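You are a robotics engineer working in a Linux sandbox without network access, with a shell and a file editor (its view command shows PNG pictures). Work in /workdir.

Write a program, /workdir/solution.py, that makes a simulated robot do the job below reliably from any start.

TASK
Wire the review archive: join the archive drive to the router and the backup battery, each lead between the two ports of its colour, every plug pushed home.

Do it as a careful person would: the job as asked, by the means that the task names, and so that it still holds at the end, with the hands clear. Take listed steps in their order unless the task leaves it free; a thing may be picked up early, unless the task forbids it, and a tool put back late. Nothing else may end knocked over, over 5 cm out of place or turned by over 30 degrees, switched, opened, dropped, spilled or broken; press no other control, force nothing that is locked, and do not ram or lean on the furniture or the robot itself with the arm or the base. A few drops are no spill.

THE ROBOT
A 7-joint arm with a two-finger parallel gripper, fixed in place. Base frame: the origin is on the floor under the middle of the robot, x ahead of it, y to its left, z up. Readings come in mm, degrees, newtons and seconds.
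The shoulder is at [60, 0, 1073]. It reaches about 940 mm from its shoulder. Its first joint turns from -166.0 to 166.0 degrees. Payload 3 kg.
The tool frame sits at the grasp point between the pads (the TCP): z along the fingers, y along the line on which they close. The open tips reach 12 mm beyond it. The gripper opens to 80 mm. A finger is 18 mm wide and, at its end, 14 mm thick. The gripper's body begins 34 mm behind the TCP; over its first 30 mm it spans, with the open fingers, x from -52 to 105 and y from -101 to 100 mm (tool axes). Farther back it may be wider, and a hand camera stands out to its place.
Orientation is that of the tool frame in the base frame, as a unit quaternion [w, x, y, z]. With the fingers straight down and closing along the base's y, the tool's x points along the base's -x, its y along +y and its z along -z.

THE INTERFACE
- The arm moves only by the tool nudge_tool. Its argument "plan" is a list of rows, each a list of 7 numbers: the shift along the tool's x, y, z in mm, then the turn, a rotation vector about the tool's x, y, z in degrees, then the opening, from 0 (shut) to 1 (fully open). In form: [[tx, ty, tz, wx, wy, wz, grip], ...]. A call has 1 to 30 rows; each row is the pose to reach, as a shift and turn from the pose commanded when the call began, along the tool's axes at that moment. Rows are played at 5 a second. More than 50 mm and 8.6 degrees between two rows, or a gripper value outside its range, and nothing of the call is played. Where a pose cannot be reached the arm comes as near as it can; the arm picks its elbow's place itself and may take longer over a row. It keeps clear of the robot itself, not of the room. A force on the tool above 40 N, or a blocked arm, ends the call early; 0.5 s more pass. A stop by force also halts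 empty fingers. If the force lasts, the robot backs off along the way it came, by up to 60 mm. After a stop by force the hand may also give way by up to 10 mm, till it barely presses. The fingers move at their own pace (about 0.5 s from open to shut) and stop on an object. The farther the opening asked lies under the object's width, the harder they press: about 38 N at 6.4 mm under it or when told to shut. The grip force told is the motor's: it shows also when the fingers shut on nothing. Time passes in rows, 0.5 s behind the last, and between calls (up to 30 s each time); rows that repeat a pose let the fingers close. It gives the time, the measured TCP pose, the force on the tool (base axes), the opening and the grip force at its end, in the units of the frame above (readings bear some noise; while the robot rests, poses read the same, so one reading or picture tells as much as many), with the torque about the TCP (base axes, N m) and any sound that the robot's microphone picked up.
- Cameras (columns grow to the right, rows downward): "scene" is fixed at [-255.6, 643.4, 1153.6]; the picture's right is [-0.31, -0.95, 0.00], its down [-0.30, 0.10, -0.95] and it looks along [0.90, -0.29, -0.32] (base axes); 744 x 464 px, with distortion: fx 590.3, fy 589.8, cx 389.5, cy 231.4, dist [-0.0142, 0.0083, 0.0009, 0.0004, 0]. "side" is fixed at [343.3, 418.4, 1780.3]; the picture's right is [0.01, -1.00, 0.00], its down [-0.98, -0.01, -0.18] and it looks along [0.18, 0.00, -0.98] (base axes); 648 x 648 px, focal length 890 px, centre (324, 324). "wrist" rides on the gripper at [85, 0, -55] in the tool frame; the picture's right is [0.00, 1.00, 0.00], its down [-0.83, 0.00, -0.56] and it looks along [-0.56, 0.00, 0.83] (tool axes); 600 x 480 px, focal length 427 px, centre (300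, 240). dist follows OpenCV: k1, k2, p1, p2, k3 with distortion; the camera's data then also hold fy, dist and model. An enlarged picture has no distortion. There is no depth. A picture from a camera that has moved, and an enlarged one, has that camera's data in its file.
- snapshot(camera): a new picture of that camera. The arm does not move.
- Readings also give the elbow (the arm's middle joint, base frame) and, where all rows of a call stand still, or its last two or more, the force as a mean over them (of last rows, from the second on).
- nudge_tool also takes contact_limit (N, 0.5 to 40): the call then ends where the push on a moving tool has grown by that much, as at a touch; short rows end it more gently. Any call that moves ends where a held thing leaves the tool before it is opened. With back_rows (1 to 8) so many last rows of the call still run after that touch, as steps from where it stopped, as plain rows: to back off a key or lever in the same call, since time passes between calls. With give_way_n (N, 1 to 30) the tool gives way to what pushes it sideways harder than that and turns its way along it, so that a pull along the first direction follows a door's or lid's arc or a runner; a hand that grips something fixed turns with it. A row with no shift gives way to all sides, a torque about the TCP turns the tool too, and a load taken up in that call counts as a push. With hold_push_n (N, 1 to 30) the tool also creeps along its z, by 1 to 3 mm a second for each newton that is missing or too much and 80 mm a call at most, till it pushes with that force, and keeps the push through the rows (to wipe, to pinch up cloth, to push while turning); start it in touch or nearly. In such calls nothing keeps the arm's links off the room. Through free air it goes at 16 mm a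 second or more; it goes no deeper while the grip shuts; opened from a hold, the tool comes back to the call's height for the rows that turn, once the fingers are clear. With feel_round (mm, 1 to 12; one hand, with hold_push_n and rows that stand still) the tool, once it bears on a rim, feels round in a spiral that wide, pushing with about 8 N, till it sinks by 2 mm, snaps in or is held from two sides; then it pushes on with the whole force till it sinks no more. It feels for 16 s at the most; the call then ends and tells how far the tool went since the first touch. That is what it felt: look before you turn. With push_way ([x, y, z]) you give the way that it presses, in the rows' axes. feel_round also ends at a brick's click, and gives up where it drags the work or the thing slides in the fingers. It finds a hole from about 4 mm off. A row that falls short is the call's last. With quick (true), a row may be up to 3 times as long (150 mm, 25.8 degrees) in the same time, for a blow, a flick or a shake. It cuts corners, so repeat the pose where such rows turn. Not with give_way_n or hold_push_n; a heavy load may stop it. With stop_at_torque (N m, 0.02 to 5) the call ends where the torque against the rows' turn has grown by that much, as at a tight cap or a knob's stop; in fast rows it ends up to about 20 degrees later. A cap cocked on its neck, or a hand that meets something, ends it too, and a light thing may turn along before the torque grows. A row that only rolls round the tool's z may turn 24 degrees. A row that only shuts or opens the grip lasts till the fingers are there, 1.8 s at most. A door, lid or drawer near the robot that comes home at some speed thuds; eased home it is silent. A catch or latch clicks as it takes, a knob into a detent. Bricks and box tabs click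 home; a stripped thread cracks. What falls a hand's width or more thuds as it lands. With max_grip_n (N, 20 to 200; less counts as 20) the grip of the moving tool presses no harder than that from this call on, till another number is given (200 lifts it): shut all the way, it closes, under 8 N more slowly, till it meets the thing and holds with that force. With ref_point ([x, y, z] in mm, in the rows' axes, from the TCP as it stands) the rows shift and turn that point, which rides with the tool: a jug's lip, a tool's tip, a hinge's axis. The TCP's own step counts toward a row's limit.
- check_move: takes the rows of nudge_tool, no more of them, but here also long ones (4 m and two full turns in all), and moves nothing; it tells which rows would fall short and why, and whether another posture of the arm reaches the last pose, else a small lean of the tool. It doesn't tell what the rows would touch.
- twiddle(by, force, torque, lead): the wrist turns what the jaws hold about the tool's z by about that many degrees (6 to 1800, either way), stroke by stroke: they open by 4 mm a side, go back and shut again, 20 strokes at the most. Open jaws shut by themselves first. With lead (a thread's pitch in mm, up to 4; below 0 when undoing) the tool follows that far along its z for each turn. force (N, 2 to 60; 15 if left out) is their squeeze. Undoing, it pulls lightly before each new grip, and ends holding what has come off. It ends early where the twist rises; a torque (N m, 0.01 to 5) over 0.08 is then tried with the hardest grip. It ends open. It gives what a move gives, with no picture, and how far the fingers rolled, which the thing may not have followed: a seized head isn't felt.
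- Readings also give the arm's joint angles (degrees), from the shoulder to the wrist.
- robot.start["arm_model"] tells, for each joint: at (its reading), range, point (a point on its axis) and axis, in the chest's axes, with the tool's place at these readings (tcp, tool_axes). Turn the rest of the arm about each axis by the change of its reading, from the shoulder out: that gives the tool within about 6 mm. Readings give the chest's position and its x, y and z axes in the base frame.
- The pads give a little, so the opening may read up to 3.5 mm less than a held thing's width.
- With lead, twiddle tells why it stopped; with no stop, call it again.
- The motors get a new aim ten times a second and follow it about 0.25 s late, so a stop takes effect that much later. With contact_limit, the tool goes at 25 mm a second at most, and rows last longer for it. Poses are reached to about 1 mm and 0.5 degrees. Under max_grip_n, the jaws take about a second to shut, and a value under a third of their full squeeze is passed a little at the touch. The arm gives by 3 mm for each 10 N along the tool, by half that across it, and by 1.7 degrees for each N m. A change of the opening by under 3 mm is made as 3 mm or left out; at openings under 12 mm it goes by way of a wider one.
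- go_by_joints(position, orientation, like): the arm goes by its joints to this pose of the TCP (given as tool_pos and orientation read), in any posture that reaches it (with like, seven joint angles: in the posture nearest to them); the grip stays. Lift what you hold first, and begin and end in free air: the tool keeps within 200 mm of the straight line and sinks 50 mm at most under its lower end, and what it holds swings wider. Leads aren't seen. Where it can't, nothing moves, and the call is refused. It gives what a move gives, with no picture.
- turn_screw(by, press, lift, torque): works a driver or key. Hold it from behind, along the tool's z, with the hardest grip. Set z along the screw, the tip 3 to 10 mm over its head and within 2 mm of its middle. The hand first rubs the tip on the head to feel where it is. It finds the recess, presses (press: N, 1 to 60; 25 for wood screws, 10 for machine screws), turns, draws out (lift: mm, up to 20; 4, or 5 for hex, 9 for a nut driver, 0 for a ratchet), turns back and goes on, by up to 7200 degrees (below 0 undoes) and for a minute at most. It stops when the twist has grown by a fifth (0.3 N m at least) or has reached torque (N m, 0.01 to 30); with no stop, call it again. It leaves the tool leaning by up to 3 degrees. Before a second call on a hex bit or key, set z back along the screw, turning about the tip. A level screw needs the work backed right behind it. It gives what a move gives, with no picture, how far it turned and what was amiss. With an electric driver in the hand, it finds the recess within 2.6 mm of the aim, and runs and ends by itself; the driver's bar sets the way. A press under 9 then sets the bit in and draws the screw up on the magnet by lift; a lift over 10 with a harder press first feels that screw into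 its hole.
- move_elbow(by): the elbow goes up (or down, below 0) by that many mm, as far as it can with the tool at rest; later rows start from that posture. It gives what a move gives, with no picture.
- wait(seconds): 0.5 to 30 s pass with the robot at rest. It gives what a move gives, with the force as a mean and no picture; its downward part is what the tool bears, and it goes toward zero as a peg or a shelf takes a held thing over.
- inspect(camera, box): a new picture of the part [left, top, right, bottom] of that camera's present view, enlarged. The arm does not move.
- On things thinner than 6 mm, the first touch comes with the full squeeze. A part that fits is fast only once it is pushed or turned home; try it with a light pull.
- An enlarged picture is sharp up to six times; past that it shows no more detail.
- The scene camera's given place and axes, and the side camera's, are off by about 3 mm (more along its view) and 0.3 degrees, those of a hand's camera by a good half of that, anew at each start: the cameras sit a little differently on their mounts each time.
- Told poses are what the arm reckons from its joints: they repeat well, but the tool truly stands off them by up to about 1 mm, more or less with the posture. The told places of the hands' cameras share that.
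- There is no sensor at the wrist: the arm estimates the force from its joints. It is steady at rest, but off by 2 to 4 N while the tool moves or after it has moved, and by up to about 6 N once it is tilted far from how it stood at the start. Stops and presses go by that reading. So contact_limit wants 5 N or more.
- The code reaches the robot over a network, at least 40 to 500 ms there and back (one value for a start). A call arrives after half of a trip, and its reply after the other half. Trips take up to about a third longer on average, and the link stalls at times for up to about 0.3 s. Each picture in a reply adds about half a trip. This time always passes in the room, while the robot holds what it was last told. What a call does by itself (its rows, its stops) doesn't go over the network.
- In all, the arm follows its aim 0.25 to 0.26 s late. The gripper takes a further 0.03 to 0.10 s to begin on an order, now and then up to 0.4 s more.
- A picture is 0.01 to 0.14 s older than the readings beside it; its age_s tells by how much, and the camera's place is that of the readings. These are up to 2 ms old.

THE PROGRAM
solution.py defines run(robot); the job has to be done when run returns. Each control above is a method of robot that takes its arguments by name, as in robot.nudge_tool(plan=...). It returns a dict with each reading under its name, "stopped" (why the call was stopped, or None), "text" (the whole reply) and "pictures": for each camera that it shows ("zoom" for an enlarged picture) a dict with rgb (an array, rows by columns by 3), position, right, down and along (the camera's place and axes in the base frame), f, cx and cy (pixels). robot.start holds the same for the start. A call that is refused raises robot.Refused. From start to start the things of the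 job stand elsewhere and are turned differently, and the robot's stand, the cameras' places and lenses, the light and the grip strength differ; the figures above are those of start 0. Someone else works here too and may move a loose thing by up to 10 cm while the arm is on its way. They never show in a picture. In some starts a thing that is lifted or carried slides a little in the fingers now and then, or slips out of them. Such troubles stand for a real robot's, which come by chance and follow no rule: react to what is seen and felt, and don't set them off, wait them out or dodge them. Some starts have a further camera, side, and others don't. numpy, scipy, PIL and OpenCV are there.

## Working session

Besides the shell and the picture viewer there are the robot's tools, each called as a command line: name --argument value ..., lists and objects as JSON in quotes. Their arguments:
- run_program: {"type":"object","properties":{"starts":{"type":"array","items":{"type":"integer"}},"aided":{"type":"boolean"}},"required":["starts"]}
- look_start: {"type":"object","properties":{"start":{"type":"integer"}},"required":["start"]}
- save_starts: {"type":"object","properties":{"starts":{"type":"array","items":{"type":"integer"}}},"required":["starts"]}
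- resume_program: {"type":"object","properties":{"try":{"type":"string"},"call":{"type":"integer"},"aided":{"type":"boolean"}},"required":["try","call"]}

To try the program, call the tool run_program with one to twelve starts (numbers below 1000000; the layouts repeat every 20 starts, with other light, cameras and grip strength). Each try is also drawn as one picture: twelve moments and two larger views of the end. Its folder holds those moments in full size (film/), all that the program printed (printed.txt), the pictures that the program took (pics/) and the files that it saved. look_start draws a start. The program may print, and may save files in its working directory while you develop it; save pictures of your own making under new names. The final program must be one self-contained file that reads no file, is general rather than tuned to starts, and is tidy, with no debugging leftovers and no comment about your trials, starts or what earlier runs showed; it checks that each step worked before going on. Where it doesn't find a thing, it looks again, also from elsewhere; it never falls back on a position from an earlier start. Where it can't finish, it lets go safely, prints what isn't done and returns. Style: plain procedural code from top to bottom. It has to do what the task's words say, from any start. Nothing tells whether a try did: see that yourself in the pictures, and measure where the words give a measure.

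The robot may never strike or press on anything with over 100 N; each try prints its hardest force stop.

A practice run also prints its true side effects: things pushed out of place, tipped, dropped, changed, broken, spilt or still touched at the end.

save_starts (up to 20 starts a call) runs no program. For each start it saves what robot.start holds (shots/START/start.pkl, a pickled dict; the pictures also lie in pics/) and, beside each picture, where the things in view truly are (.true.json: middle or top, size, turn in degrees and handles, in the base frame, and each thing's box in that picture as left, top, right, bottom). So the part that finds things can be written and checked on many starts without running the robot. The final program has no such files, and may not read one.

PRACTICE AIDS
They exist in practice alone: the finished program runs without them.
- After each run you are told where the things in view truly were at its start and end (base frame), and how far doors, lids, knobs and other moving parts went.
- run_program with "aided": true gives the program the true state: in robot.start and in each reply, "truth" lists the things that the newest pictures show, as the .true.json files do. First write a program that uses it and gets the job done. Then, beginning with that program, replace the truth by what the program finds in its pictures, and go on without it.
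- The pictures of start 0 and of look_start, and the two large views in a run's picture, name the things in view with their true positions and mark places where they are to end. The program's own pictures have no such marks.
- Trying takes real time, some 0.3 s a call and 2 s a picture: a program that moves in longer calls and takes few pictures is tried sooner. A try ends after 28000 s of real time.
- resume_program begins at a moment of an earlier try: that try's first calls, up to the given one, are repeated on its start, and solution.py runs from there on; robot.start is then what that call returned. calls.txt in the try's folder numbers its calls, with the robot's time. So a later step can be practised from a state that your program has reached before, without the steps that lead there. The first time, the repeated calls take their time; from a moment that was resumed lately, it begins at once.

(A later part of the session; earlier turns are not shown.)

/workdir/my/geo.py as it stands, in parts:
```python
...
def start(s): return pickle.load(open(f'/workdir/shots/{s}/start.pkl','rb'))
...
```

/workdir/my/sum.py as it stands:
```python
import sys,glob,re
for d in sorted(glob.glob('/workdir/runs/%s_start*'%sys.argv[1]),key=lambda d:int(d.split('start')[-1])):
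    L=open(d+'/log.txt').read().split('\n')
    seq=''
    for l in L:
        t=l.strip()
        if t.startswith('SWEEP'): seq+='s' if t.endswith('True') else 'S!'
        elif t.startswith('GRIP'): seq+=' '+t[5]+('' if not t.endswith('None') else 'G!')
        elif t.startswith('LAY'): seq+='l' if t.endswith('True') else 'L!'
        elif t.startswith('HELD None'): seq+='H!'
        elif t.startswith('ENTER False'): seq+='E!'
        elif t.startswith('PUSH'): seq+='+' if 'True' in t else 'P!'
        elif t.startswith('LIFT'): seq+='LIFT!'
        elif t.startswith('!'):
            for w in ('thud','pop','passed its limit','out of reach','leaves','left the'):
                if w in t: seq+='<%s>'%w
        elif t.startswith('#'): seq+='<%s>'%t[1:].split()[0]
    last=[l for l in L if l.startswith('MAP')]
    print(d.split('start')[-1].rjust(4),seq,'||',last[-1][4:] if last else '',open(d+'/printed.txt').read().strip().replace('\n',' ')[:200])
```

run_program --starts '[6004,7004,8004,7002,6012,6013,6014,6015,6017,6019]'

```text
start 6004: the program ran to its end; ended at 1256 s after 531 calls; force stops 0; side effects: none; picture: runs/037_start6004/film.png
truly, at the start (base frame, mm): blue lead middle [451.0, 460.0, 743.0]; blue plug middle [334.0, 584.0, 746.0], turned 41.0 degrees; blue plug middle [585.0, 354.0, 746.0], turned -127.0 degrees; green lead middle [542.0, 360.0, 744.0]; green plug middle [433.0, 516.0, 746.0], turned 35.0 degrees; green plug middle [650.0, 203.0, 746.0], turned -145.0 degrees; red lead middle [378.0, 360.0, 743.0]; red plug middle [230.0, 481.0, 746.0], turned 50.0 degrees; red plug middle [523.0, 236.0, 746.0], turned -130.0 degrees; medium star middle [327.0, 677.0, 779.0], turned -45.0 degrees; large star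 middle [284.0, 721.0, 790.0], turned -45.0 degrees
truly, at the end (base frame, mm): blue lead middle [454.0, 438.0, 763.0]; blue plug middle [472.0, 543.0, 788.0], turned -45.0 degrees; blue plug middle [551.0, 466.0, 788.0], turned -45.0 degrees; green lead middle [586.0, 295.0, 764.0]; green plug middle [591.0, 422.0, 788.0], turned -45.0 degrees; green plug middle [712.0, 301.0, 787.0], turned -45.0 degrees; red lead middle [631.0, 250.0, 766.0]; red plug middle [634.0, 380.0, 788.0], turned -45.0 degrees; red plug middle [760.0, 252.0, 788.0], turned -45.0 degrees

start 7004: the program ran to its end; ended at 962 s after 423 calls; force stops 0; side effects: none; picture: runs/037_start7004/film.png
truly, at the start (base frame, mm): blue lead middle [452.0, 460.0, 743.0]; blue plug middle [335.0, 584.0, 746.0], turned 41.0 degrees; blue plug middle [585.0, 354.0, 746.0], turned -127.0 degrees; green lead middle [542.0, 360.0, 744.0]; green plug middle [433.0, 516.0, 746.0], turned 35.0 degrees; green plug middle [650.0, 203.0, 746.0], turned -145.0 degrees; red lead middle [378.0, 359.0, 743.0]; red plug middle [231.0, 481.0, 746.0], turned 50.0 degrees; red plug middle [523.0, 236.0, 746.0], turned -130.0 degrees; medium star middle [328.0, 677.0, 779.0], turned -45.0 degrees; large star middle [284.0, 720.0, 790.0], turned -45.0 degrees; small star middle [237.0, 767.0, 770.0], turned -45.0 degrees
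truly, at the end (base frame, mm): blue lead middle [447.0, 438.0, 771.0]; blue plug middle [472.0, 542.0, 788.0], turned -44.0 degrees; blue plug middle [550.0, 465.0, 788.0], turned -45.0 degrees; green lead middle [586.0, 295.0, 765.0]; green plug middle [592.0, 421.0, 788.0], turned -45.0 degrees; green plug middle [712.0, 301.0, 788.0], turned -45.0 degrees; red lead middle [631.0, 250.0, 766.0]; red plug middle [634.0, 379.0, 788.0], turned -45.0 degrees; red plug middle [761.0, 252.0, 788.0], turned -45.0 degrees; medium star middle [328.0, 677.0, 779.0], turned -45.0 degrees; large star middle [284.0, 720.0, 790.0], turned -45.0 degrees

start 8004: the program ran to its end; ended at 1185 s after 493 calls; force stops 0; side effects: none; picture: runs/037_start8004/film.png
truly, at the start (base frame, mm): blue lead middle [452.0, 460.0, 743.0]; blue plug middle [335.0, 584.0, 746.0], turned 41.0 degrees; blue plug middle [585.0, 354.0, 746.0], turned -127.0 degrees; green lead middle [542.0, 360.0, 744.0]; green plug middle [433.0, 516.0, 746.0], turned 35.0 degrees; green plug middle [650.0, 203.0, 746.0], turned -145.0 degrees; red lead middle [378.0, 359.0, 743.0]; red plug middle [231.0, 481.0, 746.0], turned 50.0 degrees; red plug middle [523.0, 236.0, 746.0], turned -130.0 degrees
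truly, at the end (base frame, mm): blue lead middle [500.0, 429.0, 787.0]; blue plug middle [473.0, 543.0, 788.0], turned -43.0 degrees; blue plug middle [550.0, 465.0, 788.0], turned -46.0 degrees; green lead middle [583.0, 298.0, 766.0]; green plug middle [591.0, 421.0, 789.0], turned -45.0 degrees; green plug middle [711.0, 301.0, 787.0], turned -46.0 degrees; red lead middle [632.0, 250.0, 766.0]; red plug middle [634.0, 379.0, 788.0], turned -45.0 degrees; red plug middle [761.0, 252.0, 788.0], turned -45.0 degrees

start 7002: the program ran to its end; ended at 659 s after 343 calls; force stops 1, the hardest at 40 N; side effects: none; picture: runs/037_start7002/film.png
truly, at the start (base frame, mm): blue lead middle [272.0, 490.0, 743.0]; blue plug middle [134.0, 593.0, 746.0], turned 54.0 degrees; blue plug middle [412.0, 388.0, 747.0], turned -126.0 degrees; green lead middle [411.0, 358.0, 743.0]; green plug middle [300.0, 513.0, 746.0], turned 35.0 degrees; green plug middle [519.0, 201.0, 746.0], turned -145.0 degrees; red lead middle [228.0, 346.0, 743.0]; red plug middle [87.0, 475.0, 746.0], turned 47.0 degrees; red plug middle [366.0, 215.0, 746.0], turned -133.0 degrees
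truly, at the end (base frame, mm): blue lead middle [269.0, 474.0, 771.0]; blue plug middle [296.0, 578.0, 788.0], turned -45.0 degrees; blue plug middle [373.0, 500.0, 788.0], turned -45.0 degrees; green lead middle [410.0, 329.0, 765.0]; green plug middle [414.0, 456.0, 788.0], turned -44.0 degrees; green plug middle [535.0, 337.0, 788.0], turned -45.0 degrees; red lead middle [455.0, 285.0, 768.0]; red plug middle [457.0, 414.0, 789.0], turned -45.0 degrees; red plug middle [585.0, 288.0, 788.0], turned -45.0 degrees; medium star middle [151.0, 712.0, 779.0], turned -45.0 degrees; large star middle [107.0, 756.0, 790.0], turned -45.0 degrees

start 6012: the program ran to its end; ended at 777 s after 338 calls; force stops 0; side effects: none; picture: runs/037_start6012/film.png
truly, at the start (base frame, mm): blue lead middle [451.0, 471.0, 743.0]; blue plug middle [331.0, 595.0, 746.0], turned 44.0 degrees; blue plug middle [572.0, 348.0, 746.0], turned -136.0 degrees; green lead middle [591.0, 276.0, 743.0]; green plug middle [431.0, 378.0, 746.0], turned 57.0 degrees; green plug middle [750.0, 171.0, 746.0], turned -123.0 degrees; red lead middle [485.0, 268.0, 743.0]; red plug middle [367.0, 418.0, 746.0], turned 38.0 degrees; red plug middle [601.0, 116.0, 746.0], turned -142.0 degrees; medium star middle [328.0, 677.0, 779.0], turned -45.0 degrees; large star middle [284.0, 720.0, 790.0], turned -45.0 degrees; small star middle [237.0, 767.0, 770.0], turned -45.0 degrees; star holder middle [237.0, 767.0, 748.0], turned -45.0 degrees
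truly, at the end (base frame, mm): blue lead middle [447.0, 439.0, 769.0]; blue plug middle [472.0, 543.0, 788.0], turned -45.0 degrees; blue plug middle [551.0, 465.0, 788.0], turned -45.0 degrees; green lead middle [586.0, 294.0, 764.0]; green plug middle [592.0, 421.0, 788.0], turned -45.0 degrees; green plug middle [711.0, 301.0, 787.0], turned -45.0 degrees; red lead middle [630.0, 250.0, 766.0]; red plug middle [634.0, 379.0, 788.0], turned -45.0 degrees; red plug middle [760.0, 251.0, 787.0], turned -46.0 degrees; medium star middle [328.0, 677.0, 779.0], turned -45.0 degrees; large star middle [284.0, 720.0, 790.0], turned -45.0 degrees

start 6013: the program ran to its end; ended at 708 s after 373 calls; force stops 0; side effects: none; picture: runs/037_start6013/film.png
truly, at the start (base frame, mm): blue lead middle [716.0, 9.0, 743.0]; blue plug middle [712.0, 182.0, 746.0], turned 1.0 degrees; blue plug middle [721.0, -163.0, 746.0], turned -179.0 degrees; green lead middle [684.0, -216.0, 743.0]; green plug middle [654.0, -28.0, 746.0], turned 9.0 degrees; green plug middle [712.0, -404.0, 746.0], turned -171.0 degrees; red lead middle [633.0, 67.0, 743.0]; red plug middle [680.0, 251.0, 746.0], turned -15.0 degrees; red plug middle [582.0, -117.0, 746.0], turned 165.0 degrees
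truly, at the end (base frame, mm): blue lead middle [677.0, 95.0, 769.0]; blue plug middle [768.0, 150.0, 788.0], turned -90.0 degrees; blue plug middle [768.0, 40.0, 788.0], turned -90.0 degrees; green lead middle [673.0, -106.0, 764.0]; green plug middle [766.0, -20.0, 787.0], turned -90.0 degrees; green plug middle [766.0, -190.0, 787.0], turned -90.0 degrees; red lead middle [673.0, -170.0, 766.0]; red plug middle [766.0, -80.0, 788.0], turned -90.0 degrees; red plug middle [766.0, -260.0, 787.0], turned -90.0 degrees; medium star middle [760.0, 347.0, 779.0], turned -90.0 degrees; large star middle [760.0, 409.0, 790.0], turned -90.0 degrees

start 6014: the program ran to its end; ended at 675 s after 331 calls; force stops 0; side effects: none; picture: runs/037_start6014/film.png
truly, at the start (base frame, mm): blue lead middle [476.0, 468.0, 743.0]; blue plug middle [342.0, 577.0, 746.0], turned 51.0 degrees; blue plug middle [610.0, 360.0, 746.0], turned -129.0 degrees; green lead middle [631.0, 325.0, 743.0]; green plug middle [476.0, 435.0, 746.0], turned 54.0 degrees; green plug middle [785.0, 212.0, 746.0], turned -126.0 degrees; red lead middle [495.0, 387.0, 743.0]; red plug middle [334.0, 490.0, 746.0], turned 57.0 degrees; red plug middle [653.0, 280.0, 746.0], turned -123.0 degrees; medium star middle [363.0, 712.0, 779.0], turned -45.0 degrees; large star middle [319.0, 756.0, 790.0], turned -45.0 degrees
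truly, at the end (base frame, mm): blue lead middle [482.0, 475.0, 768.0]; blue plug middle [508.0, 578.0, 787.0], turned -44.0 degrees; blue plug middle [585.0, 500.0, 788.0], turned -45.0 degrees; green lead middle [622.0, 329.0, 764.0]; green plug middle [626.0, 456.0, 787.0], turned -44.0 degrees; green plug middle [747.0, 337.0, 788.0], turned -45.0 degrees; red lead middle [666.0, 286.0, 767.0]; red plug middle [669.0, 415.0, 788.0], turned -45.0 degrees; red plug middle [796.0, 287.0, 788.0], turned -45.0 degrees; medium star middle [363.0, 712.0, 779.0], turned -45.0 degrees; large star middle [319.0, 756.0, 790.0], turned -45.0 degrees

start 6015: the program ran to its end; ended at 719 s after 377 calls; force stops 0; side effects: none; picture: runs/037_start6015/film.png
truly, at the start (base frame, mm): blue lead middle [495.0, 523.0, 743.0]; blue plug middle [364.0, 635.0, 746.0], turned 50.0 degrees; blue plug middle [627.0, 412.0, 746.0], turned -130.0 degrees; green lead middle [604.0, 345.0, 743.0]; green plug middle [443.0, 447.0, 746.0], turned 57.0 degrees; green plug middle [763.0, 241.0, 746.0], turned -123.0 degrees; red lead middle [489.0, 344.0, 743.0]; red plug middle [353.0, 477.0, 746.0], turned 45.0 degrees; red plug middle [623.0, 208.0, 746.0], turned -135.0 degrees; medium star middle [292.0, 783.0, 779.0], turned -45.0 degrees
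truly, at the end (base frame, mm): blue lead middle [411.0, 546.0, 770.0]; blue plug middle [436.0, 649.0, 788.0], turned -46.0 degrees; blue plug middle [515.0, 571.0, 788.0], turned -45.0 degrees; green lead middle [551.0, 399.0, 764.0]; green plug middle [556.0, 527.0, 787.0], turned -44.0 degrees; green plug middle [676.0, 407.0, 787.0], turned -45.0 degrees; red lead middle [595.0, 356.0, 766.0]; red plug middle [598.0, 485.0, 787.0], turned -45.0 degrees; red plug middle [725.0, 358.0, 788.0], turned -45.0 degrees; medium star middle [292.0, 783.0, 779.0], turned -45.0 degrees; large star middle [248.0, 827.0, 790.0], turned -45.0 degrees

start 6017: the program ran to its end; ended at 735 s after 352 calls; force stops 0; side effects: none; picture: runs/037_start6017/film.png
truly, at the start (base frame, mm): blue lead middle [436.0, 488.0, 743.0]; blue plug middle [292.0, 582.0, 746.0], turned 57.0 degrees; blue plug middle [582.0, 395.0, 746.0], turned -123.0 degrees; green lead middle [496.0, 353.0, 743.0]; green plug middle [356.0, 482.0, 746.0], turned 47.0 degrees; green plug middle [634.0, 222.0, 746.0], turned -133.0 degrees; red lead middle [372.0, 378.0, 743.0]; red plug middle [218.0, 491.0, 746.0], turned 53.0 degrees; red plug middle [524.0, 263.0, 746.0], turned -127.0 degrees
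truly, at the end (base frame, mm): blue lead middle [411.0, 474.0, 769.0]; blue plug middle [436.0, 578.0, 788.0], turned -45.0 degrees; blue plug middle [515.0, 501.0, 788.0], turned -45.0 degrees; green lead middle [551.0, 330.0, 764.0]; green plug middle [556.0, 457.0, 788.0], turned -45.0 degrees; green plug middle [676.0, 337.0, 788.0], turned -45.0 degrees; red lead middle [595.0, 285.0, 766.0]; red plug middle [598.0, 414.0, 788.0], turned -45.0 degrees; red plug middle [725.0, 287.0, 788.0], turned -45.0 degrees; medium star middle [292.0, 712.0, 779.0], turned -45.0 degrees; large star middle [248.0, 756.0, 790.0], turned -45.0 degrees

start 6019: the program ran to its end; ended at 724 s after 348 calls; force stops 0; side effects: none; picture: runs/037_start6019/film.png
truly, at the start (base frame, mm): blue lead middle [412.0, 473.0, 743.0]; blue plug middle [290.0, 594.0, 746.0], turned 45.0 degrees; blue plug middle [536.0, 353.0, 746.0], turned -135.0 degrees; green lead middle [446.0, 385.0, 743.0]; green plug middle [293.0, 499.0, 746.0], turned 53.0 degrees; green plug middle [596.0, 268.0, 746.0], turned -127.0 degrees; red lead middle [287.0, 402.0, 743.0]; red plug middle [156.0, 541.0, 746.0], turned 43.0 degrees; red plug middle [415.0, 261.0, 746.0], turned -137.0 degrees
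truly, at the end (base frame, mm): blue lead middle [305.0, 510.0, 770.0]; blue plug middle [331.0, 614.0, 788.0], turned -45.0 degrees; blue plug middle [409.0, 536.0, 788.0], turned -45.0 degrees; green lead middle [445.0, 364.0, 765.0]; green plug middle [450.0, 492.0, 788.0], turned -44.0 degrees; green plug middle [570.0, 372.0, 788.0], turned -45.0 degrees; red lead middle [489.0, 321.0, 767.0]; red plug middle [492.0, 450.0, 788.0], turned -45.0 degrees; red plug middle [619.0, 322.0, 788.0], turned -45.0 degrees; medium star middle [186.0, 747.0, 779.0], turned -45.0 degrees; large star middle [142.0, 791.0, 790.0], turned -45.0 degrees
```

```bash
cd /workdir; python3 my/sum.py 037 | cut -c1-200; grep -B5 -A3 'passed its limit' runs/037_start7002/log.txt | cut -c1-170; python3 my/draw.py runs/037_start8004/map1[0-9].pkl
```

```text
6004  rl glS! bl gl bl gl bl g+ g<thud>+sss b+ r+ r+s<TUG> b+ || 24 t=1256  | in: b-3.3 b0.8 g0.3 r0.6 g0.4 r2.8 
6012  rls gls bl b+ b+ g+ g+ r+ r+ || 13 t=776  | in: b-0.0 b0.1 g0.8 r0.5 g1.6 r1.1 
6013 s rl rls bls b+ b+ g+s g+ r+ r+ || 15 t=708  | in: b-0.9 b0.6 g1.1 r1.2 g-0.1 r-0.5 
6014  rls gl bl b+ b+ g+ g+ r+ r+ || 12 t=675  | in: b1.6 b1.5 g2.0 r-0.2 g-2.2 r0.5 
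6015  rl rls gls bls b+ b+ g+ g+ r+ r+ || 15 t=719  | in: b1.4 b0.7 g1.9 r0.9 g1.1 r1.3 
6017  rl gls bls b+ b+ g+ g+ r+ r+ || 13 t=735  | in: b2.5 b0.4 g0.7 r1.1 g0.4 r0.8 
6019 s gls bls b+ b+ g+ g+ r+ r+ || 13 t=723  | in: b-0.4 b0.7 g1.0 r0.1 g0.8 r0.5 
7002 <passed its limit> gls bl gls b+ b+ g+ g+ r+ r+ || 13 t=659  | in: b-0.5 b1.9 g1.3 r1.1 g-2.4 r-2.0 
7004  rl gls bl gl bl gl bl g+ g+ b+ b+ r+ r+ || 16 t=961  | in: b2.8 b1.4 g0.8 r0.6 g0.7 r0.3 
8004  rl gls bl gl bl gl bl g+ g<thud><left the>l r+ r+<TUG> b+ b+s g+ || 22 t=1184  | in: b-0.9 b2.0 g1.1 r0.8 g1.5 r0.6 
mount [ 0.88 -2.19 -1.12 -0.48 -0.05 -0.18] desk 738.4 yaw 45.2 z [786.7, 786.4, 786.2, 786.3, 786.4, 786.3, 786.7] y [-0.9, -0.8, -0.4, -0.1, 0.2, 0.8, 1.2]
MAP 1 t=41 b(-292,114,6)98 b(43,64,6)-81 g(254,121,6)-97 g(-119,54,6)78 r(135,219,6)-89 r(-244,231,6)90 | in: 
     ! (0,140,16) t=56 F [-0.4, -1.3, 1.7] op 3.4 stopped in row 12: the force on the tool changed by as much  []
     ! (0,140,16) t=59 F [0.8, -1.0, 2.1] op 3.4 stopped in row 8: the force on the tool passed its limit at  []
mount [ 0.89 -0.82 -2.23 -0.44 -0.05 -0.18] desk 740.1 yaw 45.2 z [788.3, 788.1, 787.8, 787.9, 788.0, 787.9, 788.3] y [-0.9, -0.8, -0.4, -0.1, 0.2, 0.8, 1.2]
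MAP 2 t=77 b(-292,113,7)98 b(43,64,7)-81 g(253,121,7)-97 g(-119,54,7)78 r(135,219,7)-85 r(-243,230,7)90 | in: 
     fit 2 [ 2.4 -1.7 -3.4] [-0.3 -2.5 -2.9] 0.87
```

View /workdir/my/maps.png

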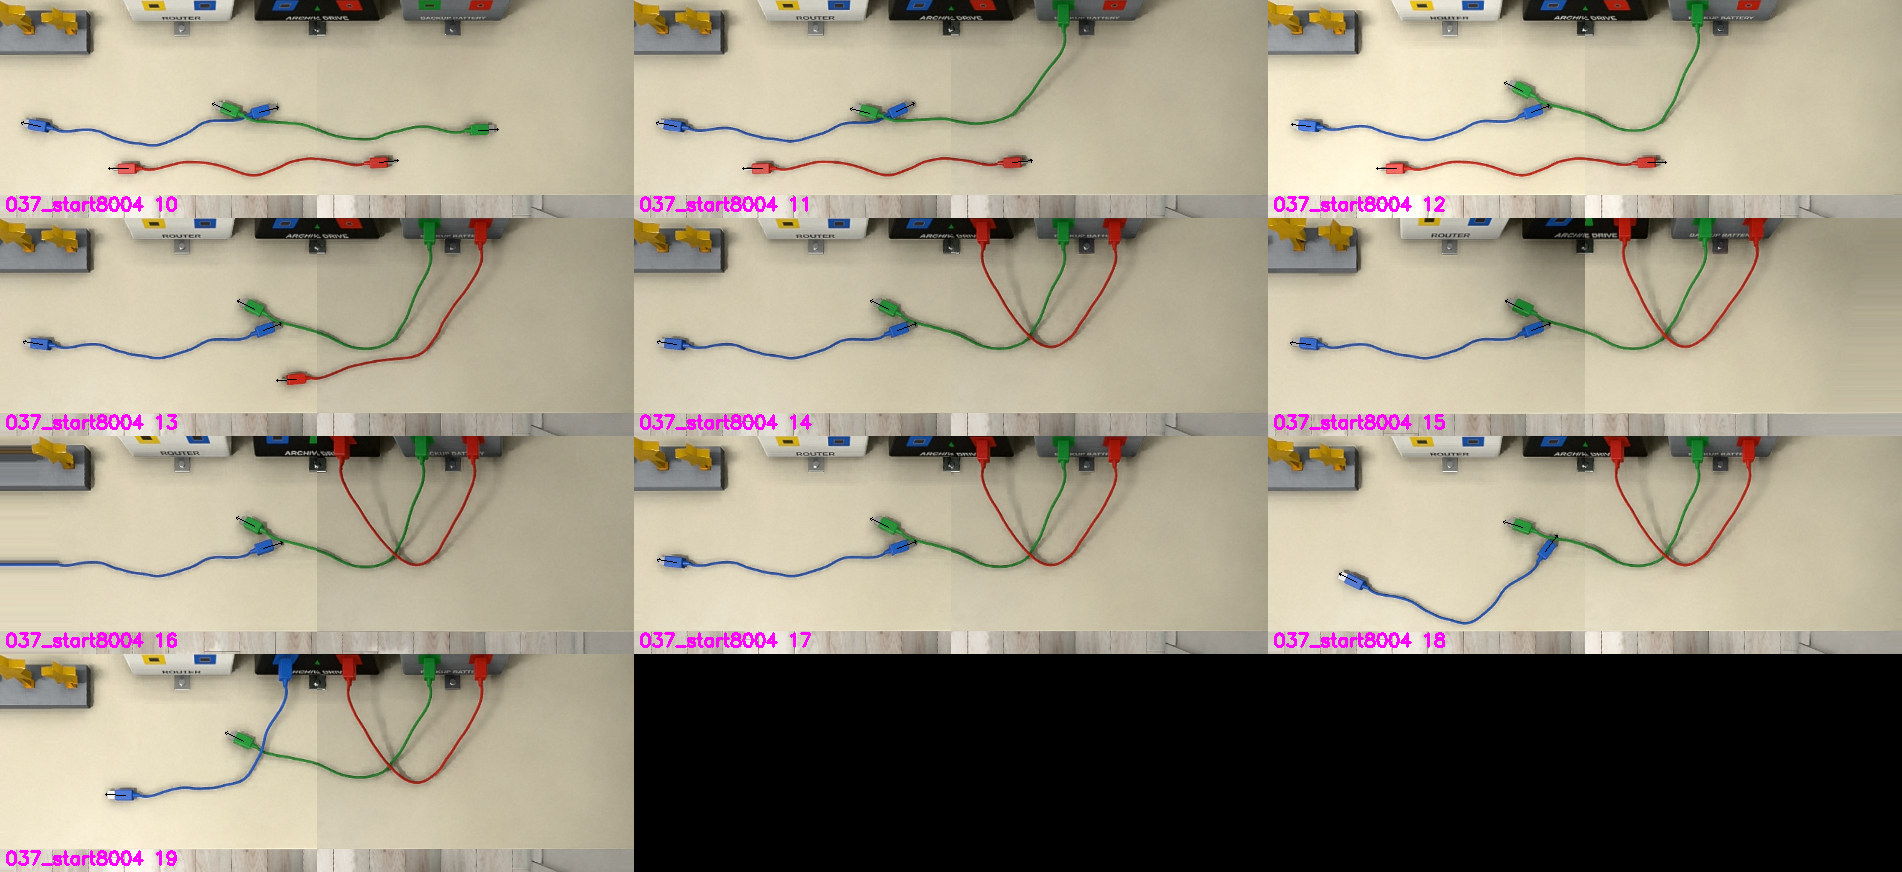

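```bash
cd /workdir && awk '$2>50 && $2<63' runs/037_start7002/calls.txt; sed -n '/^MAP 11/,/^MAP 12/p' runs/037_start8004/log.txt | cut -c1-220;  sed -n '/^MAP 11/,/^MAP 13/p' runs/037_start6004/log.txt | cut -c1-200; cat > solution.py <<'EOF'
def run(robot):
    print(robot.start["text"])
EOF
```

```text
44 50.4 s nudge_tool
45 52.8 s nudge_tool
46 55.8 s nudge_tool
47 56.6 s nudge_tool
48 58.7 s nudge_tool
49 59.5 s nudge_tool
MAP 11 t=634 b(-416,160,6)79 b(-82,138,6)-64 g(-123,140,6)75 r(-286,224,6)91 r(92,215,6)-84 | in: g1.2
     fit 2 [2.7 0.3 0.5] [-1.1  1.3 -1.9] 0.80
  GRIP g(-123,140,6)75 [15.0, 5.0, 6.0, 32.0] op 15.2 [-2.6  0.  13.6] pitch 15.0
     ! (-75,105,114) t=660 F [-0.2, -0.4, 3.5] op 0.0 stopped in row 14: the held thing left the tool; the command ['heard: thud']
  LAY (-123,140,0) 75 True
MAP 12 t=680 b(-416,160,6)83 b(-81,139,6)-68 g(-95,107,6)63 r(93,215,6)-88 r(-285,224,6)91 | in: g-1.1
MAP 11 t=628 b(-453,160,6)82 b(-119,136,6)-69 g(-160,139,6)74 r(-325,223,6)90 r(53,215,6)-89 | in: g0.3
     fit 2 [ 2.7 -0.4  0.2] [-2.   1.1 -2.4] 0.80
  GRIP g(-160,139,6)74 [15.0, 5.0, 6.0, 32.0] op 15.2 [-2.6 -0.  13.6] pitch 15.0
     ! (-40,41,113) t=658 F [-1.2, -0.1, -2.7] op 15.2 None ['heard: thud']
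     fit 1 [-0.   0.3  2. ] [-2.8  4.6 -0.4] 0.91
  HELD [-3.1  0.3 11.6] pitch 19.6 op 15.2
  ENTER True gap 3.8 off [ 0.5 -0.5]
     ! (-40,19,57) t=680 F [-8.5, -7.3, -0.4] op 15.2 None ['heard: snap']
  PUSH True (-40,19,57) F 3 t=681
MAP 12 t=701 b(-297,97,6)122 b(2,65,6)-153 r(-324,224,6)86 r(52,215,6)-85 | in: g-0.2 g0.4
  SWEEP (-290,71,18) tilt 26 to (-290,114,18) True
MAP 13 t=739 b(-295,133,6)122 b(0,66,6)-153 r(-325,224,6)90 r(53,215,6)-85 | in: g-0.1 g0.9
```

```bash
cd /workdir && cat build.sh && wc -l src/*.py && ./build.sh final && wc -l solution.py && python3 -c "import ast;ast.parse(open('solution.py').read())"
```

```text
#!/bin/bash
cd /workdir; cat src/[0-9]*.py > my/lib.py; cp my/lib.py solution.py
[ "$1" = final ] || cat src/dev.py >> solution.py
python3 -c "import solution" 
   43 src/00_head.py
   46 src/10_geometry.py
   87 src/20_arm.py
   79 src/30_camera.py
  150 src/40_ports.py
  123 src/50_map.py
  127 src/55_survey.py
  197 src/60_plan.py
  311 src/70_act.py
   53 src/dev.py
   27 src/x_drag.py
   11 src/x_drop.py
    5 src/x_maps.py
   18 src/x_probe.py
   21 src/x_scramble.py
   14 src/x_survey.py
 1312 total
1163 solution.py
```

```bash
cd /workdir && cat src/00_head.py src/10_geometry.py src/20_arm.py
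```

```text
"""Wire the review archive: plug each lead into the two ports of its colour.

The ports are measured once with the hand camera, and the desk's height by touch. Then the desk is
mapped from above before every step. A step parts the leads, draws a plug away from the devices, or
grips a plug, measures how it sits in the fingers and pushes it into its port until it snaps home.

Lengths are in mm, angles in degrees, places in the base frame. The dict job holds all that is known.
"""
from collections import Counter
from itertools import product

import cv2
import numpy as np
from scipy.optimize import least_squares
from scipy.spatial.transform import Rotation

UP = np.array([0.0, 0.0, 1.0])
SHOULDER = np.array([60.0, 0.0, 1073.0])
CAMERA = np.array([85.0, 0.0, -55.0])   # the hand camera in the tool frame
MOUNT_SLACK = np.array([1.5, 1.5, 2.5, 0.2, 0.2, 0.2])  # how far it may sit off, along and about its axes
ROLLS = (-190.0, 105.0)                 # how far the wrist is turned at the most
FINGER_LEAD = 13.0                      # how far the leaning hand stands out ahead of the TCP
GIVE = 0.24                             # mm by which the arm gives to each newton
LIFTS = (0.0, 12.0, 24.0, 36.0, 48.0)   # heights at which the hand's way down is checked

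LABEL = np.array([30.0, 26.0])          # width and height of a port's coloured square
PORT_HEIGHT = 48.0                      # middle of a port above the desk
BOX_HEIGHT = 96.0                       # the tallest of the devices
DESK_DEPTH = 250.0                      # from the devices' fronts to the desk's edge
DESK_REACH = 520.0                      # how far along the desk leads are looked for
WALLS = 560.0                           # how far along the desk the hand may go

LEADS = ("blue", "green", "red")
CORD = 4.0                              # thickness of a lead's cord
ARCH = 170.0                            # how far out a connected lead arches
OUTER_LANE = 215.0                      # a lead that lies this far out is clear of the arches
BODY = np.array([26.0, 16.0, 13.0])     # length, width and height of a plug's body
BODY_ROUNDING = 1.5                     # radius of its edges
TIP = {"blue": 13.0, "green": 9.0, "red": 10.0}  # length of the part that goes into the port
HELD_WIDTH = 15.1                       # the opening that is read with a plug in the fingers
TIP_DROP = 0.6                          # a held plug's tip rides this far under the line of its body
NOSE_UP = (2.5, 5.0, 0.0)               # a plug's pitch at each attempt; the push tips it down
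HOME_GAP = 4.5                          # a plug that shows farther out of its port than this is not home

# ---------------------------------------------------------------- geometry

def unit(v):
    v = np.asarray(v, float)
    return v / np.linalg.norm(v)


def level(yaw):
    """The horizontal direction with this bearing."""
    return np.array([np.cos(np.radians(yaw)), np.sin(np.radians(yaw)), 0.0])


def bearing(v):
    return float(np.degrees(np.arctan2(v[1], v[0])))


def wrap(angle):
    return (angle + 180.0) % 360.0 - 180.0


def free_radius(points, spot, enough):
    """How far the nearest of the points lies from the spot, seen from above."""
    return np.linalg.norm((points - spot)[:, :2], axis=1).min(initial=enough)


def turned(vector):
    return Rotation.from_rotvec(np.array(vector, float), degrees=True).as_matrix()


def turn_of(matrix):
    return Rotation.from_matrix(matrix).as_rotvec(degrees=True)


def flat_axes(yaw):
    """Axes of a level thing: x along the bearing, y to its left, z up."""
    return turned([0.0, 0.0, yaw])


def hand_axes(yaw, tilt):
    """Tool axes: the camera behind, the fingers down and leaning towards the bearing by tilt."""
    return flat_axes(yaw) @ turned([0.0, 180.0 - tilt, 0.0])


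def hand_yaw(axes):
    return bearing(np.cross(axes[:, 1], UP))


# ---------------------------------------------------------------- moving

def measured_pose(reply):
    w, x, y, z = reply["orientation"]
    return np.array(reply["tool_pos"], float), Rotation.from_quat([x, y, z, w]).as_matrix()


def take_reading(job, reply):
    """Note a move's reply and what was heard; True if it ran to its end.

    Where the arm has stopped, or stands elsewhere without being pushed there, that is its aim from now on.
    """
    job["reply"] = reply
    for line in reply["text"].splitlines():
        if line.startswith("heard"):
            job["sounds"].update(sound for sound in ("snap", "pop") if sound in line)
    pos, axes = measured_pose(reply)
    aim, aim_axes = job["aim"]
    miss, twist = np.linalg.norm(pos - aim), np.linalg.norm(turn_of(axes @ aim_axes.T))
    reached = not reply["stopped"] and "out of reach" not in reply["text"] and miss < 20.0
    if not reached or (np.linalg.norm(reply["ft_force"]) < 4.0 and (miss > 3.0 or twist > 1.2)):
        job["aim"] = (pos, axes if twist > 1.0 else aim_axes)
    return reached


def rows_through(start, poses, grip, step):
    """Rows for nudge_tool along straight lines from start through the poses."""
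    origin, origin_axes = pos, axes = start
    rows = []
    for goal, goal_axes in poses:
        turn = turn_of(axes.T @ goal_axes)
        count = int(max(1, np.ceil(np.linalg.norm(goal - pos) / step), np.ceil(np.linalg.norm(turn) / 8.0)))
        for share in np.arange(1, count + 1) / count:
            shift = origin_axes.T @ (pos + share * (goal - pos) - origin)
            rows.append([*shift, *turn_of(origin_axes.T @ axes @ turned(share * turn)), grip])
        pos, axes = goal, goal_axes
    return np.array(rows)


def travel(job, poses, opening=None, step=40.0, **options):
    """Move through the poses with the fingers this far apart; True if the last one was reached."""
    if opening is not None:
        job["grip"] = opening / 80.0
    origin, origin_axes = job["aim"]
    rows = rows_through(job["aim"], poses, job["grip"], step)
    stops = [(origin + origin_axes @ row[:3], origin_axes @ turned(row[3:6])) for row in rows]
    for first in range(0, len(stops), 20):
        part = stops[first:first + 20]
        plan = rows_through(job["aim"], part, job["grip"], 49.0)
        reply = job["robot"].nudge_tool(plan=plan[:30].tolist(), **options)
        job["aim"] = part[-1]
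        if not take_reading(job, reply):
            return False
    return True


def move(job, pos, axes=None, **options):
    return travel(job, [(np.asarray(pos, float), job["aim"][1] if axes is None else axes)], **options)


def set_opening(job, opening):
    move(job, job["aim"][0], opening=opening)
    return job["reply"]["opening"]


def rise(job, height):
    """Go straight up until the TCP is at least this high."""
    pos = job["aim"][0]
    return pos[2] > height - 3.0 or move(job, [pos[0], pos[1], height])


def swing_to(job, pos, axes):
    """Go by joints through free air, into the posture with the elbow up; True if the pose was reached."""
    azimuth, wanted = bearing(pos - SHOULDER), wrist_roll(pos, hand_yaw(axes))
    roll = np.clip(wanted, ROLLS[0] + 15.0, ROLLS[1] - 15.0)
    easy = turned(UP * (wanted - roll)) @ axes
    x, y, z, w = Rotation.from_matrix(easy).as_quat()
    try:
        reply = job["robot"].go_by_joints(position=pos.tolist(), orientation=[w, x, y, z],
                                          like=[azimuth, 15.0, 0.0, 110.0, 0.0, 50.0, float(roll)])
    except job["robot"].Refused:
        return move(job, pos, axes)
    job["aim"] = (pos, easy)
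    return take_reading(job, reply) and (roll == wanted or move(job, pos, axes))
```

```bash
cd /workdir && cat src/70_act.py
```

```text
# ---------------------------------------------------------------- handling the plugs

def lift_off(job):
    """Rise gently; True once clear. Where an arch catches the fingers, sink again and rise at another spot."""
    pos = job["aim"][0]
    for x, y in ((0.0, 0.0), (0.0, -15.0), (0.0, -30.0), (0.0, 30.0), (30.0, 0.0), (-30.0, 0.0)):
        foot = pos + job["row"] @ [x, y, 0.0]
        if x or y:
            travel(job, [(place + UP * 5.0, job["aim"][1]) for place in (pos, foot)], step=5.0, contact_limit=7.0)
        if pos[2] < job["desk"] + 180.0:
            move(job, [*job["aim"][0][:2], job["desk"] + 185.0], step=10.0, contact_limit=7.0)
        if job["aim"][0][2] > job["desk"] + 175.0:
            rise(job, job["desk"] + 240.0)
            return True
    return False


def reach_down(job, pos, axes, opening):
    """Come down on the pose from above, feeling the way; True if nothing stopped the hand."""
    return (swing_to(job, pos + UP * 240.0, axes) and move(job, pos + UP * 115.0, opening=opening)
            and move(job, pos + UP * 18.0, step=5.0, contact_limit=8.0) and move(job, pos, step=2.0, contact_limit=7.0))


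def sweep(job, stroke):
    """Set the fingertips down behind a lead and draw them along the desk; True if nothing stopped them."""
    pos, axes = stroke["pos"], stroke["axes"]
    if not reach_down(job, pos, axes, 4.0):
        return False
    done = move(job, pos + stroke["stroke"], step=5.0, contact_limit=10.0)
    end = job["aim"][0] + UP * 3.0
    travel(job, [(end, axes), (end - 0.2 * (job["aim"][0] - pos), axes)], step=5.0, contact_limit=8.0)
    return done


def tug(job, pinch):
    """Pinch a cord, lift it off what it lies on and lay it on a clear spot; True if it got there."""
    pos, axes, spot = pinch["pos"], pinch["axes"], pinch["spot"]
    if not reach_down(job, pos, axes, 16.0):
        return False
    done = 1.0 < set_opening(job, 0.0) < CORD + 2.0 and travel(
        job, [(np.array([*pos[:2], spot[2]]), axes), (spot, axes)], step=5.0, contact_limit=8.0)
    move(job, [*job["aim"][0][:2], max(pos[2], job["desk"] + 25.0)], step=5.0, contact_limit=7.0)
    let_go(job, 22.0)
    return done


def grip_plug(job, plug, grip):
    """Measure the plug from close by and take it; returns its middle and axes in the tool frame, or None."""
    pos, axes = grip_pose(plug, grip)
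    if not swing_to(job, pos + UP * 240.0, axes):
        return None
    views = []
    for height, options in ((130.0, {}), (45.0, {"step": 5.0, "contact_limit": 8.0})):
        if not move(job, pos + UP * height, opening=grip["opening"], **options):
            return None
        views.append(snapshot(job))
        middle, frame, share = fit_plug(views, plug["colour"], plug["pos"], plug["axes"],
                                        np.array([4.0, 4.0, 0.6, 3.0, 1.0, 8.0]))
        if share < 0.5:
            return None
    if middle[2] < job["desk"] + BODY[2] / 2 + 0.7 * CORD:  # too low to be lying on a cord
        middle[2] = job["desk"] + BODY[2] / 2
    pos, axes = grip_pose({"pos": middle, "axes": frame}, grip)
    if not (move(job, pos + UP * 20.0, axes, step=5.0, contact_limit=8.0)
            and move(job, pos, step=2.0, contact_limit=7.0)):
        return None
    if abs(set_opening(job, 0.0) - HELD_WIDTH) > 1.3:
        set_opening(job, grip["opening"])
        return None
    frame = axes.T @ flat_axes(hand_yaw(axes))
    return frame @ [grip["back"], 0.0, middle[2] - pos[2]], frame


def holding(job):
    return abs(job["reply"]["opening"] - HELD_WIDTH) < 1.5


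def carry(job, pos, axes):
    """Lift the held plug clear of everything and bring it over the place, turning the wrist the way it can."""
    start, start_axes = job["aim"]
    first, last = (np.array([*place[:2], job["desk"] + 113.0]) for place in (start, pos))
    yaws = [bearing(place - SHOULDER) - wrist_roll(place, hand_yaw(frame))
            for place, frame in ((start, start_axes), (pos, axes))]
    halfway = turned(UP * (yaws[1] - yaws[0]) / 2) @ start_axes
    poses = [(first, start_axes), ((first + last) / 2, halfway), (last, axes)]
    return travel(job, poses, step=12.0, contact_limit=10.0)


def measure_held(job, colour, held):
    """How the plug sits between the fingers now, or None if it doesn't show there."""
    pos, axes = measured_pose(job["reply"])
    view = snapshot(job)
    view = enlarged(job, view, project(view, pos + axes @ held[0]), 220)
    middle, frame, share = fit_plug([view], colour, pos + axes @ held[0], axes @ held[1],
                                    np.array([0.03, 1.5, 1.5, 0.5, 2.0, 0.5]), reaches=(4.0, 2.0, 1.0, 0.6))
    if share < 0.45:
        return None
    frame = axes.T @ frame
    pitch = turn_of(held[1].T @ frame)[1]
    return (middle - pos) @ axes, held[1] @ turned([0.0, pitch, 0.0])


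def slippage(gripped, held):
    """How far a plug has moved in the fingers; about 1 is much. A dipped nose is the easier to make up for."""
    dip = turn_of(gripped[1].T @ held[1])[1]
    return np.linalg.norm(held[0] - gripped[0]) / 3.0 + max(dip / 18.0, -dip / 12.0)


def plugging_pose(port, held, gap, nose_up=NOSE_UP[0]):
    """The TCP's place and axes that put the held plug's tip in line with the port, its body this far from it."""
    plug = seated_plug(port, gap)
    frame = plug["axes"] @ turned([0.0, -nose_up, 0.0])
    to_tip = (BODY[0] / 2 + TIP[port["colour"]]) * (frame - plug["axes"])[:, 0]
    axes = frame @ held[1].T
    return plug["pos"] - to_tip + UP * TIP_DROP - axes @ held[0], axes


def gap_now(job, port, held):
    pos, axes = measured_pose(job["reply"])
    return (port["pos"] - pos - axes @ held[0]) @ level(port["yaw"]) - BODY[0] / 2


def turn_in_port(job, port, axes):
    """Turn the hand to these axes about the port's mouth."""
    pos, leaning = job["aim"]
    move(job, port["pos"] - axes @ leaning.T @ (port["pos"] - pos), axes)


def enter_port(job, port, held, nose_up):
    """Set the tip on the port and feel round until it sinks in; True if it did."""
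    tip = TIP[port["colour"]]
    job["sounds"].discard("snap")
    if not travel(job, [plugging_pose(port, held, gap, nose_up) for gap in (24.0, tip + 3.0)],
                  step=5.0, contact_limit=9.0):
        return False
    axes = job["aim"][1]
    take_reading(job, job["robot"].nudge_tool(plan=[[0.0] * 7] * 3, hold_push_n=12.0, feel_round=4.0,
                                              push_way=(axes.T @ level(port["yaw"])).tolist()))
    job["aim"] = measured_pose(job["reply"])
    if "snap" in job["sounds"]:
        return True
    if not holding(job) or gap_now(job, port, held) > tip - 1.2:
        return False
    turn_in_port(job, port, axes)
    return True


def ease(job):
    """Give way to the force on the tool until little is left."""
    for _ in range(4):
        force = np.array(job["reply"]["ft_force"])
        if np.linalg.norm(force) > 6.0:
            move(job, job["aim"][0] + GIVE * force)
    job["aim"] = (np.array(job["reply"]["tool_pos"]), job["aim"][1])


def push_home(job, port):
    """Push on a plug that has entered its port, giving way sideways so that it can't wedge; True if it snaps."""
    way = level(port["yaw"])

    def push(stride):
        force = np.array(job["reply"]["ft_force"])
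        return move(job, job["aim"][0] + stride * (way + 0.2 * UP) + 0.5 * GIVE * (force - (force @ way) * way))

    for _ in range(24):
        if "snap" in job["sounds"] or (port["pos"] - job["reply"]["tool_pos"]) @ way < FINGER_LEAD:
            break
        if not push(1.5):
            if "snap" not in job["sounds"]:
                push(13.0)
            break
    ease(job)
    port["home"] = "snap" in job["sounds"]
    return port["home"]


def let_go(job, opening):
    """Open the fingers and draw them up off the plug."""
    set_opening(job, opening)
    pos, axes = job["aim"]
    move(job, pos - 25.0 * axes[:, 2], step=5.0, contact_limit=8.0)


def lay_down(job, held, place, yaw):
    """Lay the held plug on the desk at this place, pointing along the bearing; True if it got there."""
    axes = flat_axes(yaw + skew(place, yaw)) @ held[1].T
    pos = place + UP * (BODY[2] / 2 + 4.5) - axes @ held[0]
    there = carry(job, pos, axes)
    if job["reply"]["opening"] > 2.0:
        move(job, [*job["aim"][0][:2], pos[2]], step=4.0, contact_limit=7.0)
        let_go(job, 26.0)
    return there


def lay_out(job, plug, grip, mate, place):
    """Take the plug and lay it at the place, drawing its lead after it."""
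    held = grip_plug(job, plug, grip)
    return held is not None and lay_down(job, held, place, bearing(place - mate["pos"]))


def connect(job, plug, grip, port):
    """Take the plug and push it home in the port; True if it snapped in. Else it goes back to where it lay."""
    held = gripped = grip_plug(job, plug, grip)
    if held is None:
        return False
    for nose_up in NOSE_UP:
        seen = measure_held(job, plug["colour"], gripped) if carry(job, *plugging_pose(port, held, 22.0)) else None
        if seen is None or not holding(job):
            break
        held = seen
        if slippage(gripped, held) > (1.7 if nose_up == NOSE_UP[0] else 1.0):
            break
        if enter_port(job, port, held, nose_up) and push_home(job, port):
            let_go(job, 32.0)
            return True
        move(job, job["aim"][0] - level(port["yaw"]) * (30.0 - gap_now(job, port, held)), step=4.0)
    lay_down(job, held, plug["pos"] - UP * BODY[2] / 2, bearing(plug["axes"][:, 0]))
    return False


def press_in(job, port):
    """Take hold of a plug that sticks loosely in its port, and push it home; True if it snaps."""
    pos, axes = grip_pose(port["plug"], {"tilt": 17.0, "low": 2.2, "back": 7.0})
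    if not reach_down(job, pos, axes, 30.0):
        return False
    set_opening(job, 0.0)
    if holding(job):
        push_home(job, port)
    let_go(job, 32.0)
    port["home"] = "snap" in job["sounds"]
    return port["home"]


# ---------------------------------------------------------------- the job

def may_try(job, action, colour):
    return job["tries"][action, colour] < {press_in: 3, lay_out: 3, sweep: 7, connect: 8, tug: 4}[action]


def usual_steps(job):
    """What can be done now, the most pressing first: (action, colour, arguments)."""
    order = sorted(LEADS, key=lambda colour: -np.mean(port_places(job, colour)))
    for port in job["ports"]:
        if port["plug"] and not port["home"]:
            yield press_in, port["colour"], (port,)
    pairs = {colour: pluggings(job, colour) for colour in order}
    wanted = [(lay_out, plug, (mate, place)) for plug, mate, place in laying_out(job, order)]
    wanted += [(sweep, pairs[colour][0][0], ()) for colour in order if len(pairs[colour]) == 2]
    wanted += [(connect, plug, (port,)) for colour in order for plug, port in pairs[colour]]
    for action, plug, arguments in wanted:
        if not may_try(job, action, plug["colour"]) or job["misses"][plug["colour"]] >= 3:
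            continue
        grip = find_grip(job, plug, loose_points(job, but=plug))
        if grip and action is not sweep:
            yield action, plug["colour"], (plug, grip, *arguments)
        elif not grip and not find_grip(job, plug, np.zeros((0, 3))) and (stroke := find_sweep(job, plug)):
            yield sweep, plug["colour"], (stroke,)


def freeing_steps(job):
    """Tugs at the leads whose plugs can't be seen or taken as they lie."""
    for colour in sorted(LEADS, key=lambda colour: job["tries"][tug, colour]):
        for end in stuck_ends(job, colour):
            if pinch := find_tug(job, colour, end):
                yield tug, colour, (pinch,)


def take_a_step(job, steps):
    """Do the first of the steps that hasn't been tried too often; False if there is none."""
    for action, colour, arguments in steps:
        if may_try(job, action, colour):
            job["tries"][action, colour] += 1
            done = action(job, *arguments)
            job["misses"][colour] = 0 if done or action is tug else job["misses"][colour] + 1
            return True
    return False


def unfinished(job):
    return [colour for colour in LEADS if not all(port["home"] for port in ports_of(job, colour))]


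def wire_up(job):
    """Map the desk and take a step, again and again. With no step to take, look from elsewhere, then free a lead."""
    looks = ((0.0, usual_steps), (110.0, usual_steps), (-110.0, usual_steps), (0.0, freeing_steps))
    look = 0
    while look < len(looks):
        if not lift_off(job):
            print("Not done: something holds the open hand back, so it is not clear of the desk.")
            return
        shift, steps = looks[look]
        map_desk(job, shift)
        if not unfinished(job):
            return
        look = 0 if take_a_step(job, steps(job)) else look + 1


def run(robot):
    job = {"robot": robot, "aim": measured_pose(robot.start), "reply": robot.start, "grip": 1.0,
           "mount": np.zeros(6), "sounds": set(), "tries": Counter(), "misses": Counter()}
    if not survey_ports(job):
        print("Not done: two ports of each colour were not found, so no lead is connected.")
        return
    rise(job, job["desk"] + 240.0)
    map_desk(job)
    feel_desk(job)
    wire_up(job)
    for colour in unfinished(job):
        print(f"Not done: the {colour} lead is not pushed home in both of its ports.")
```

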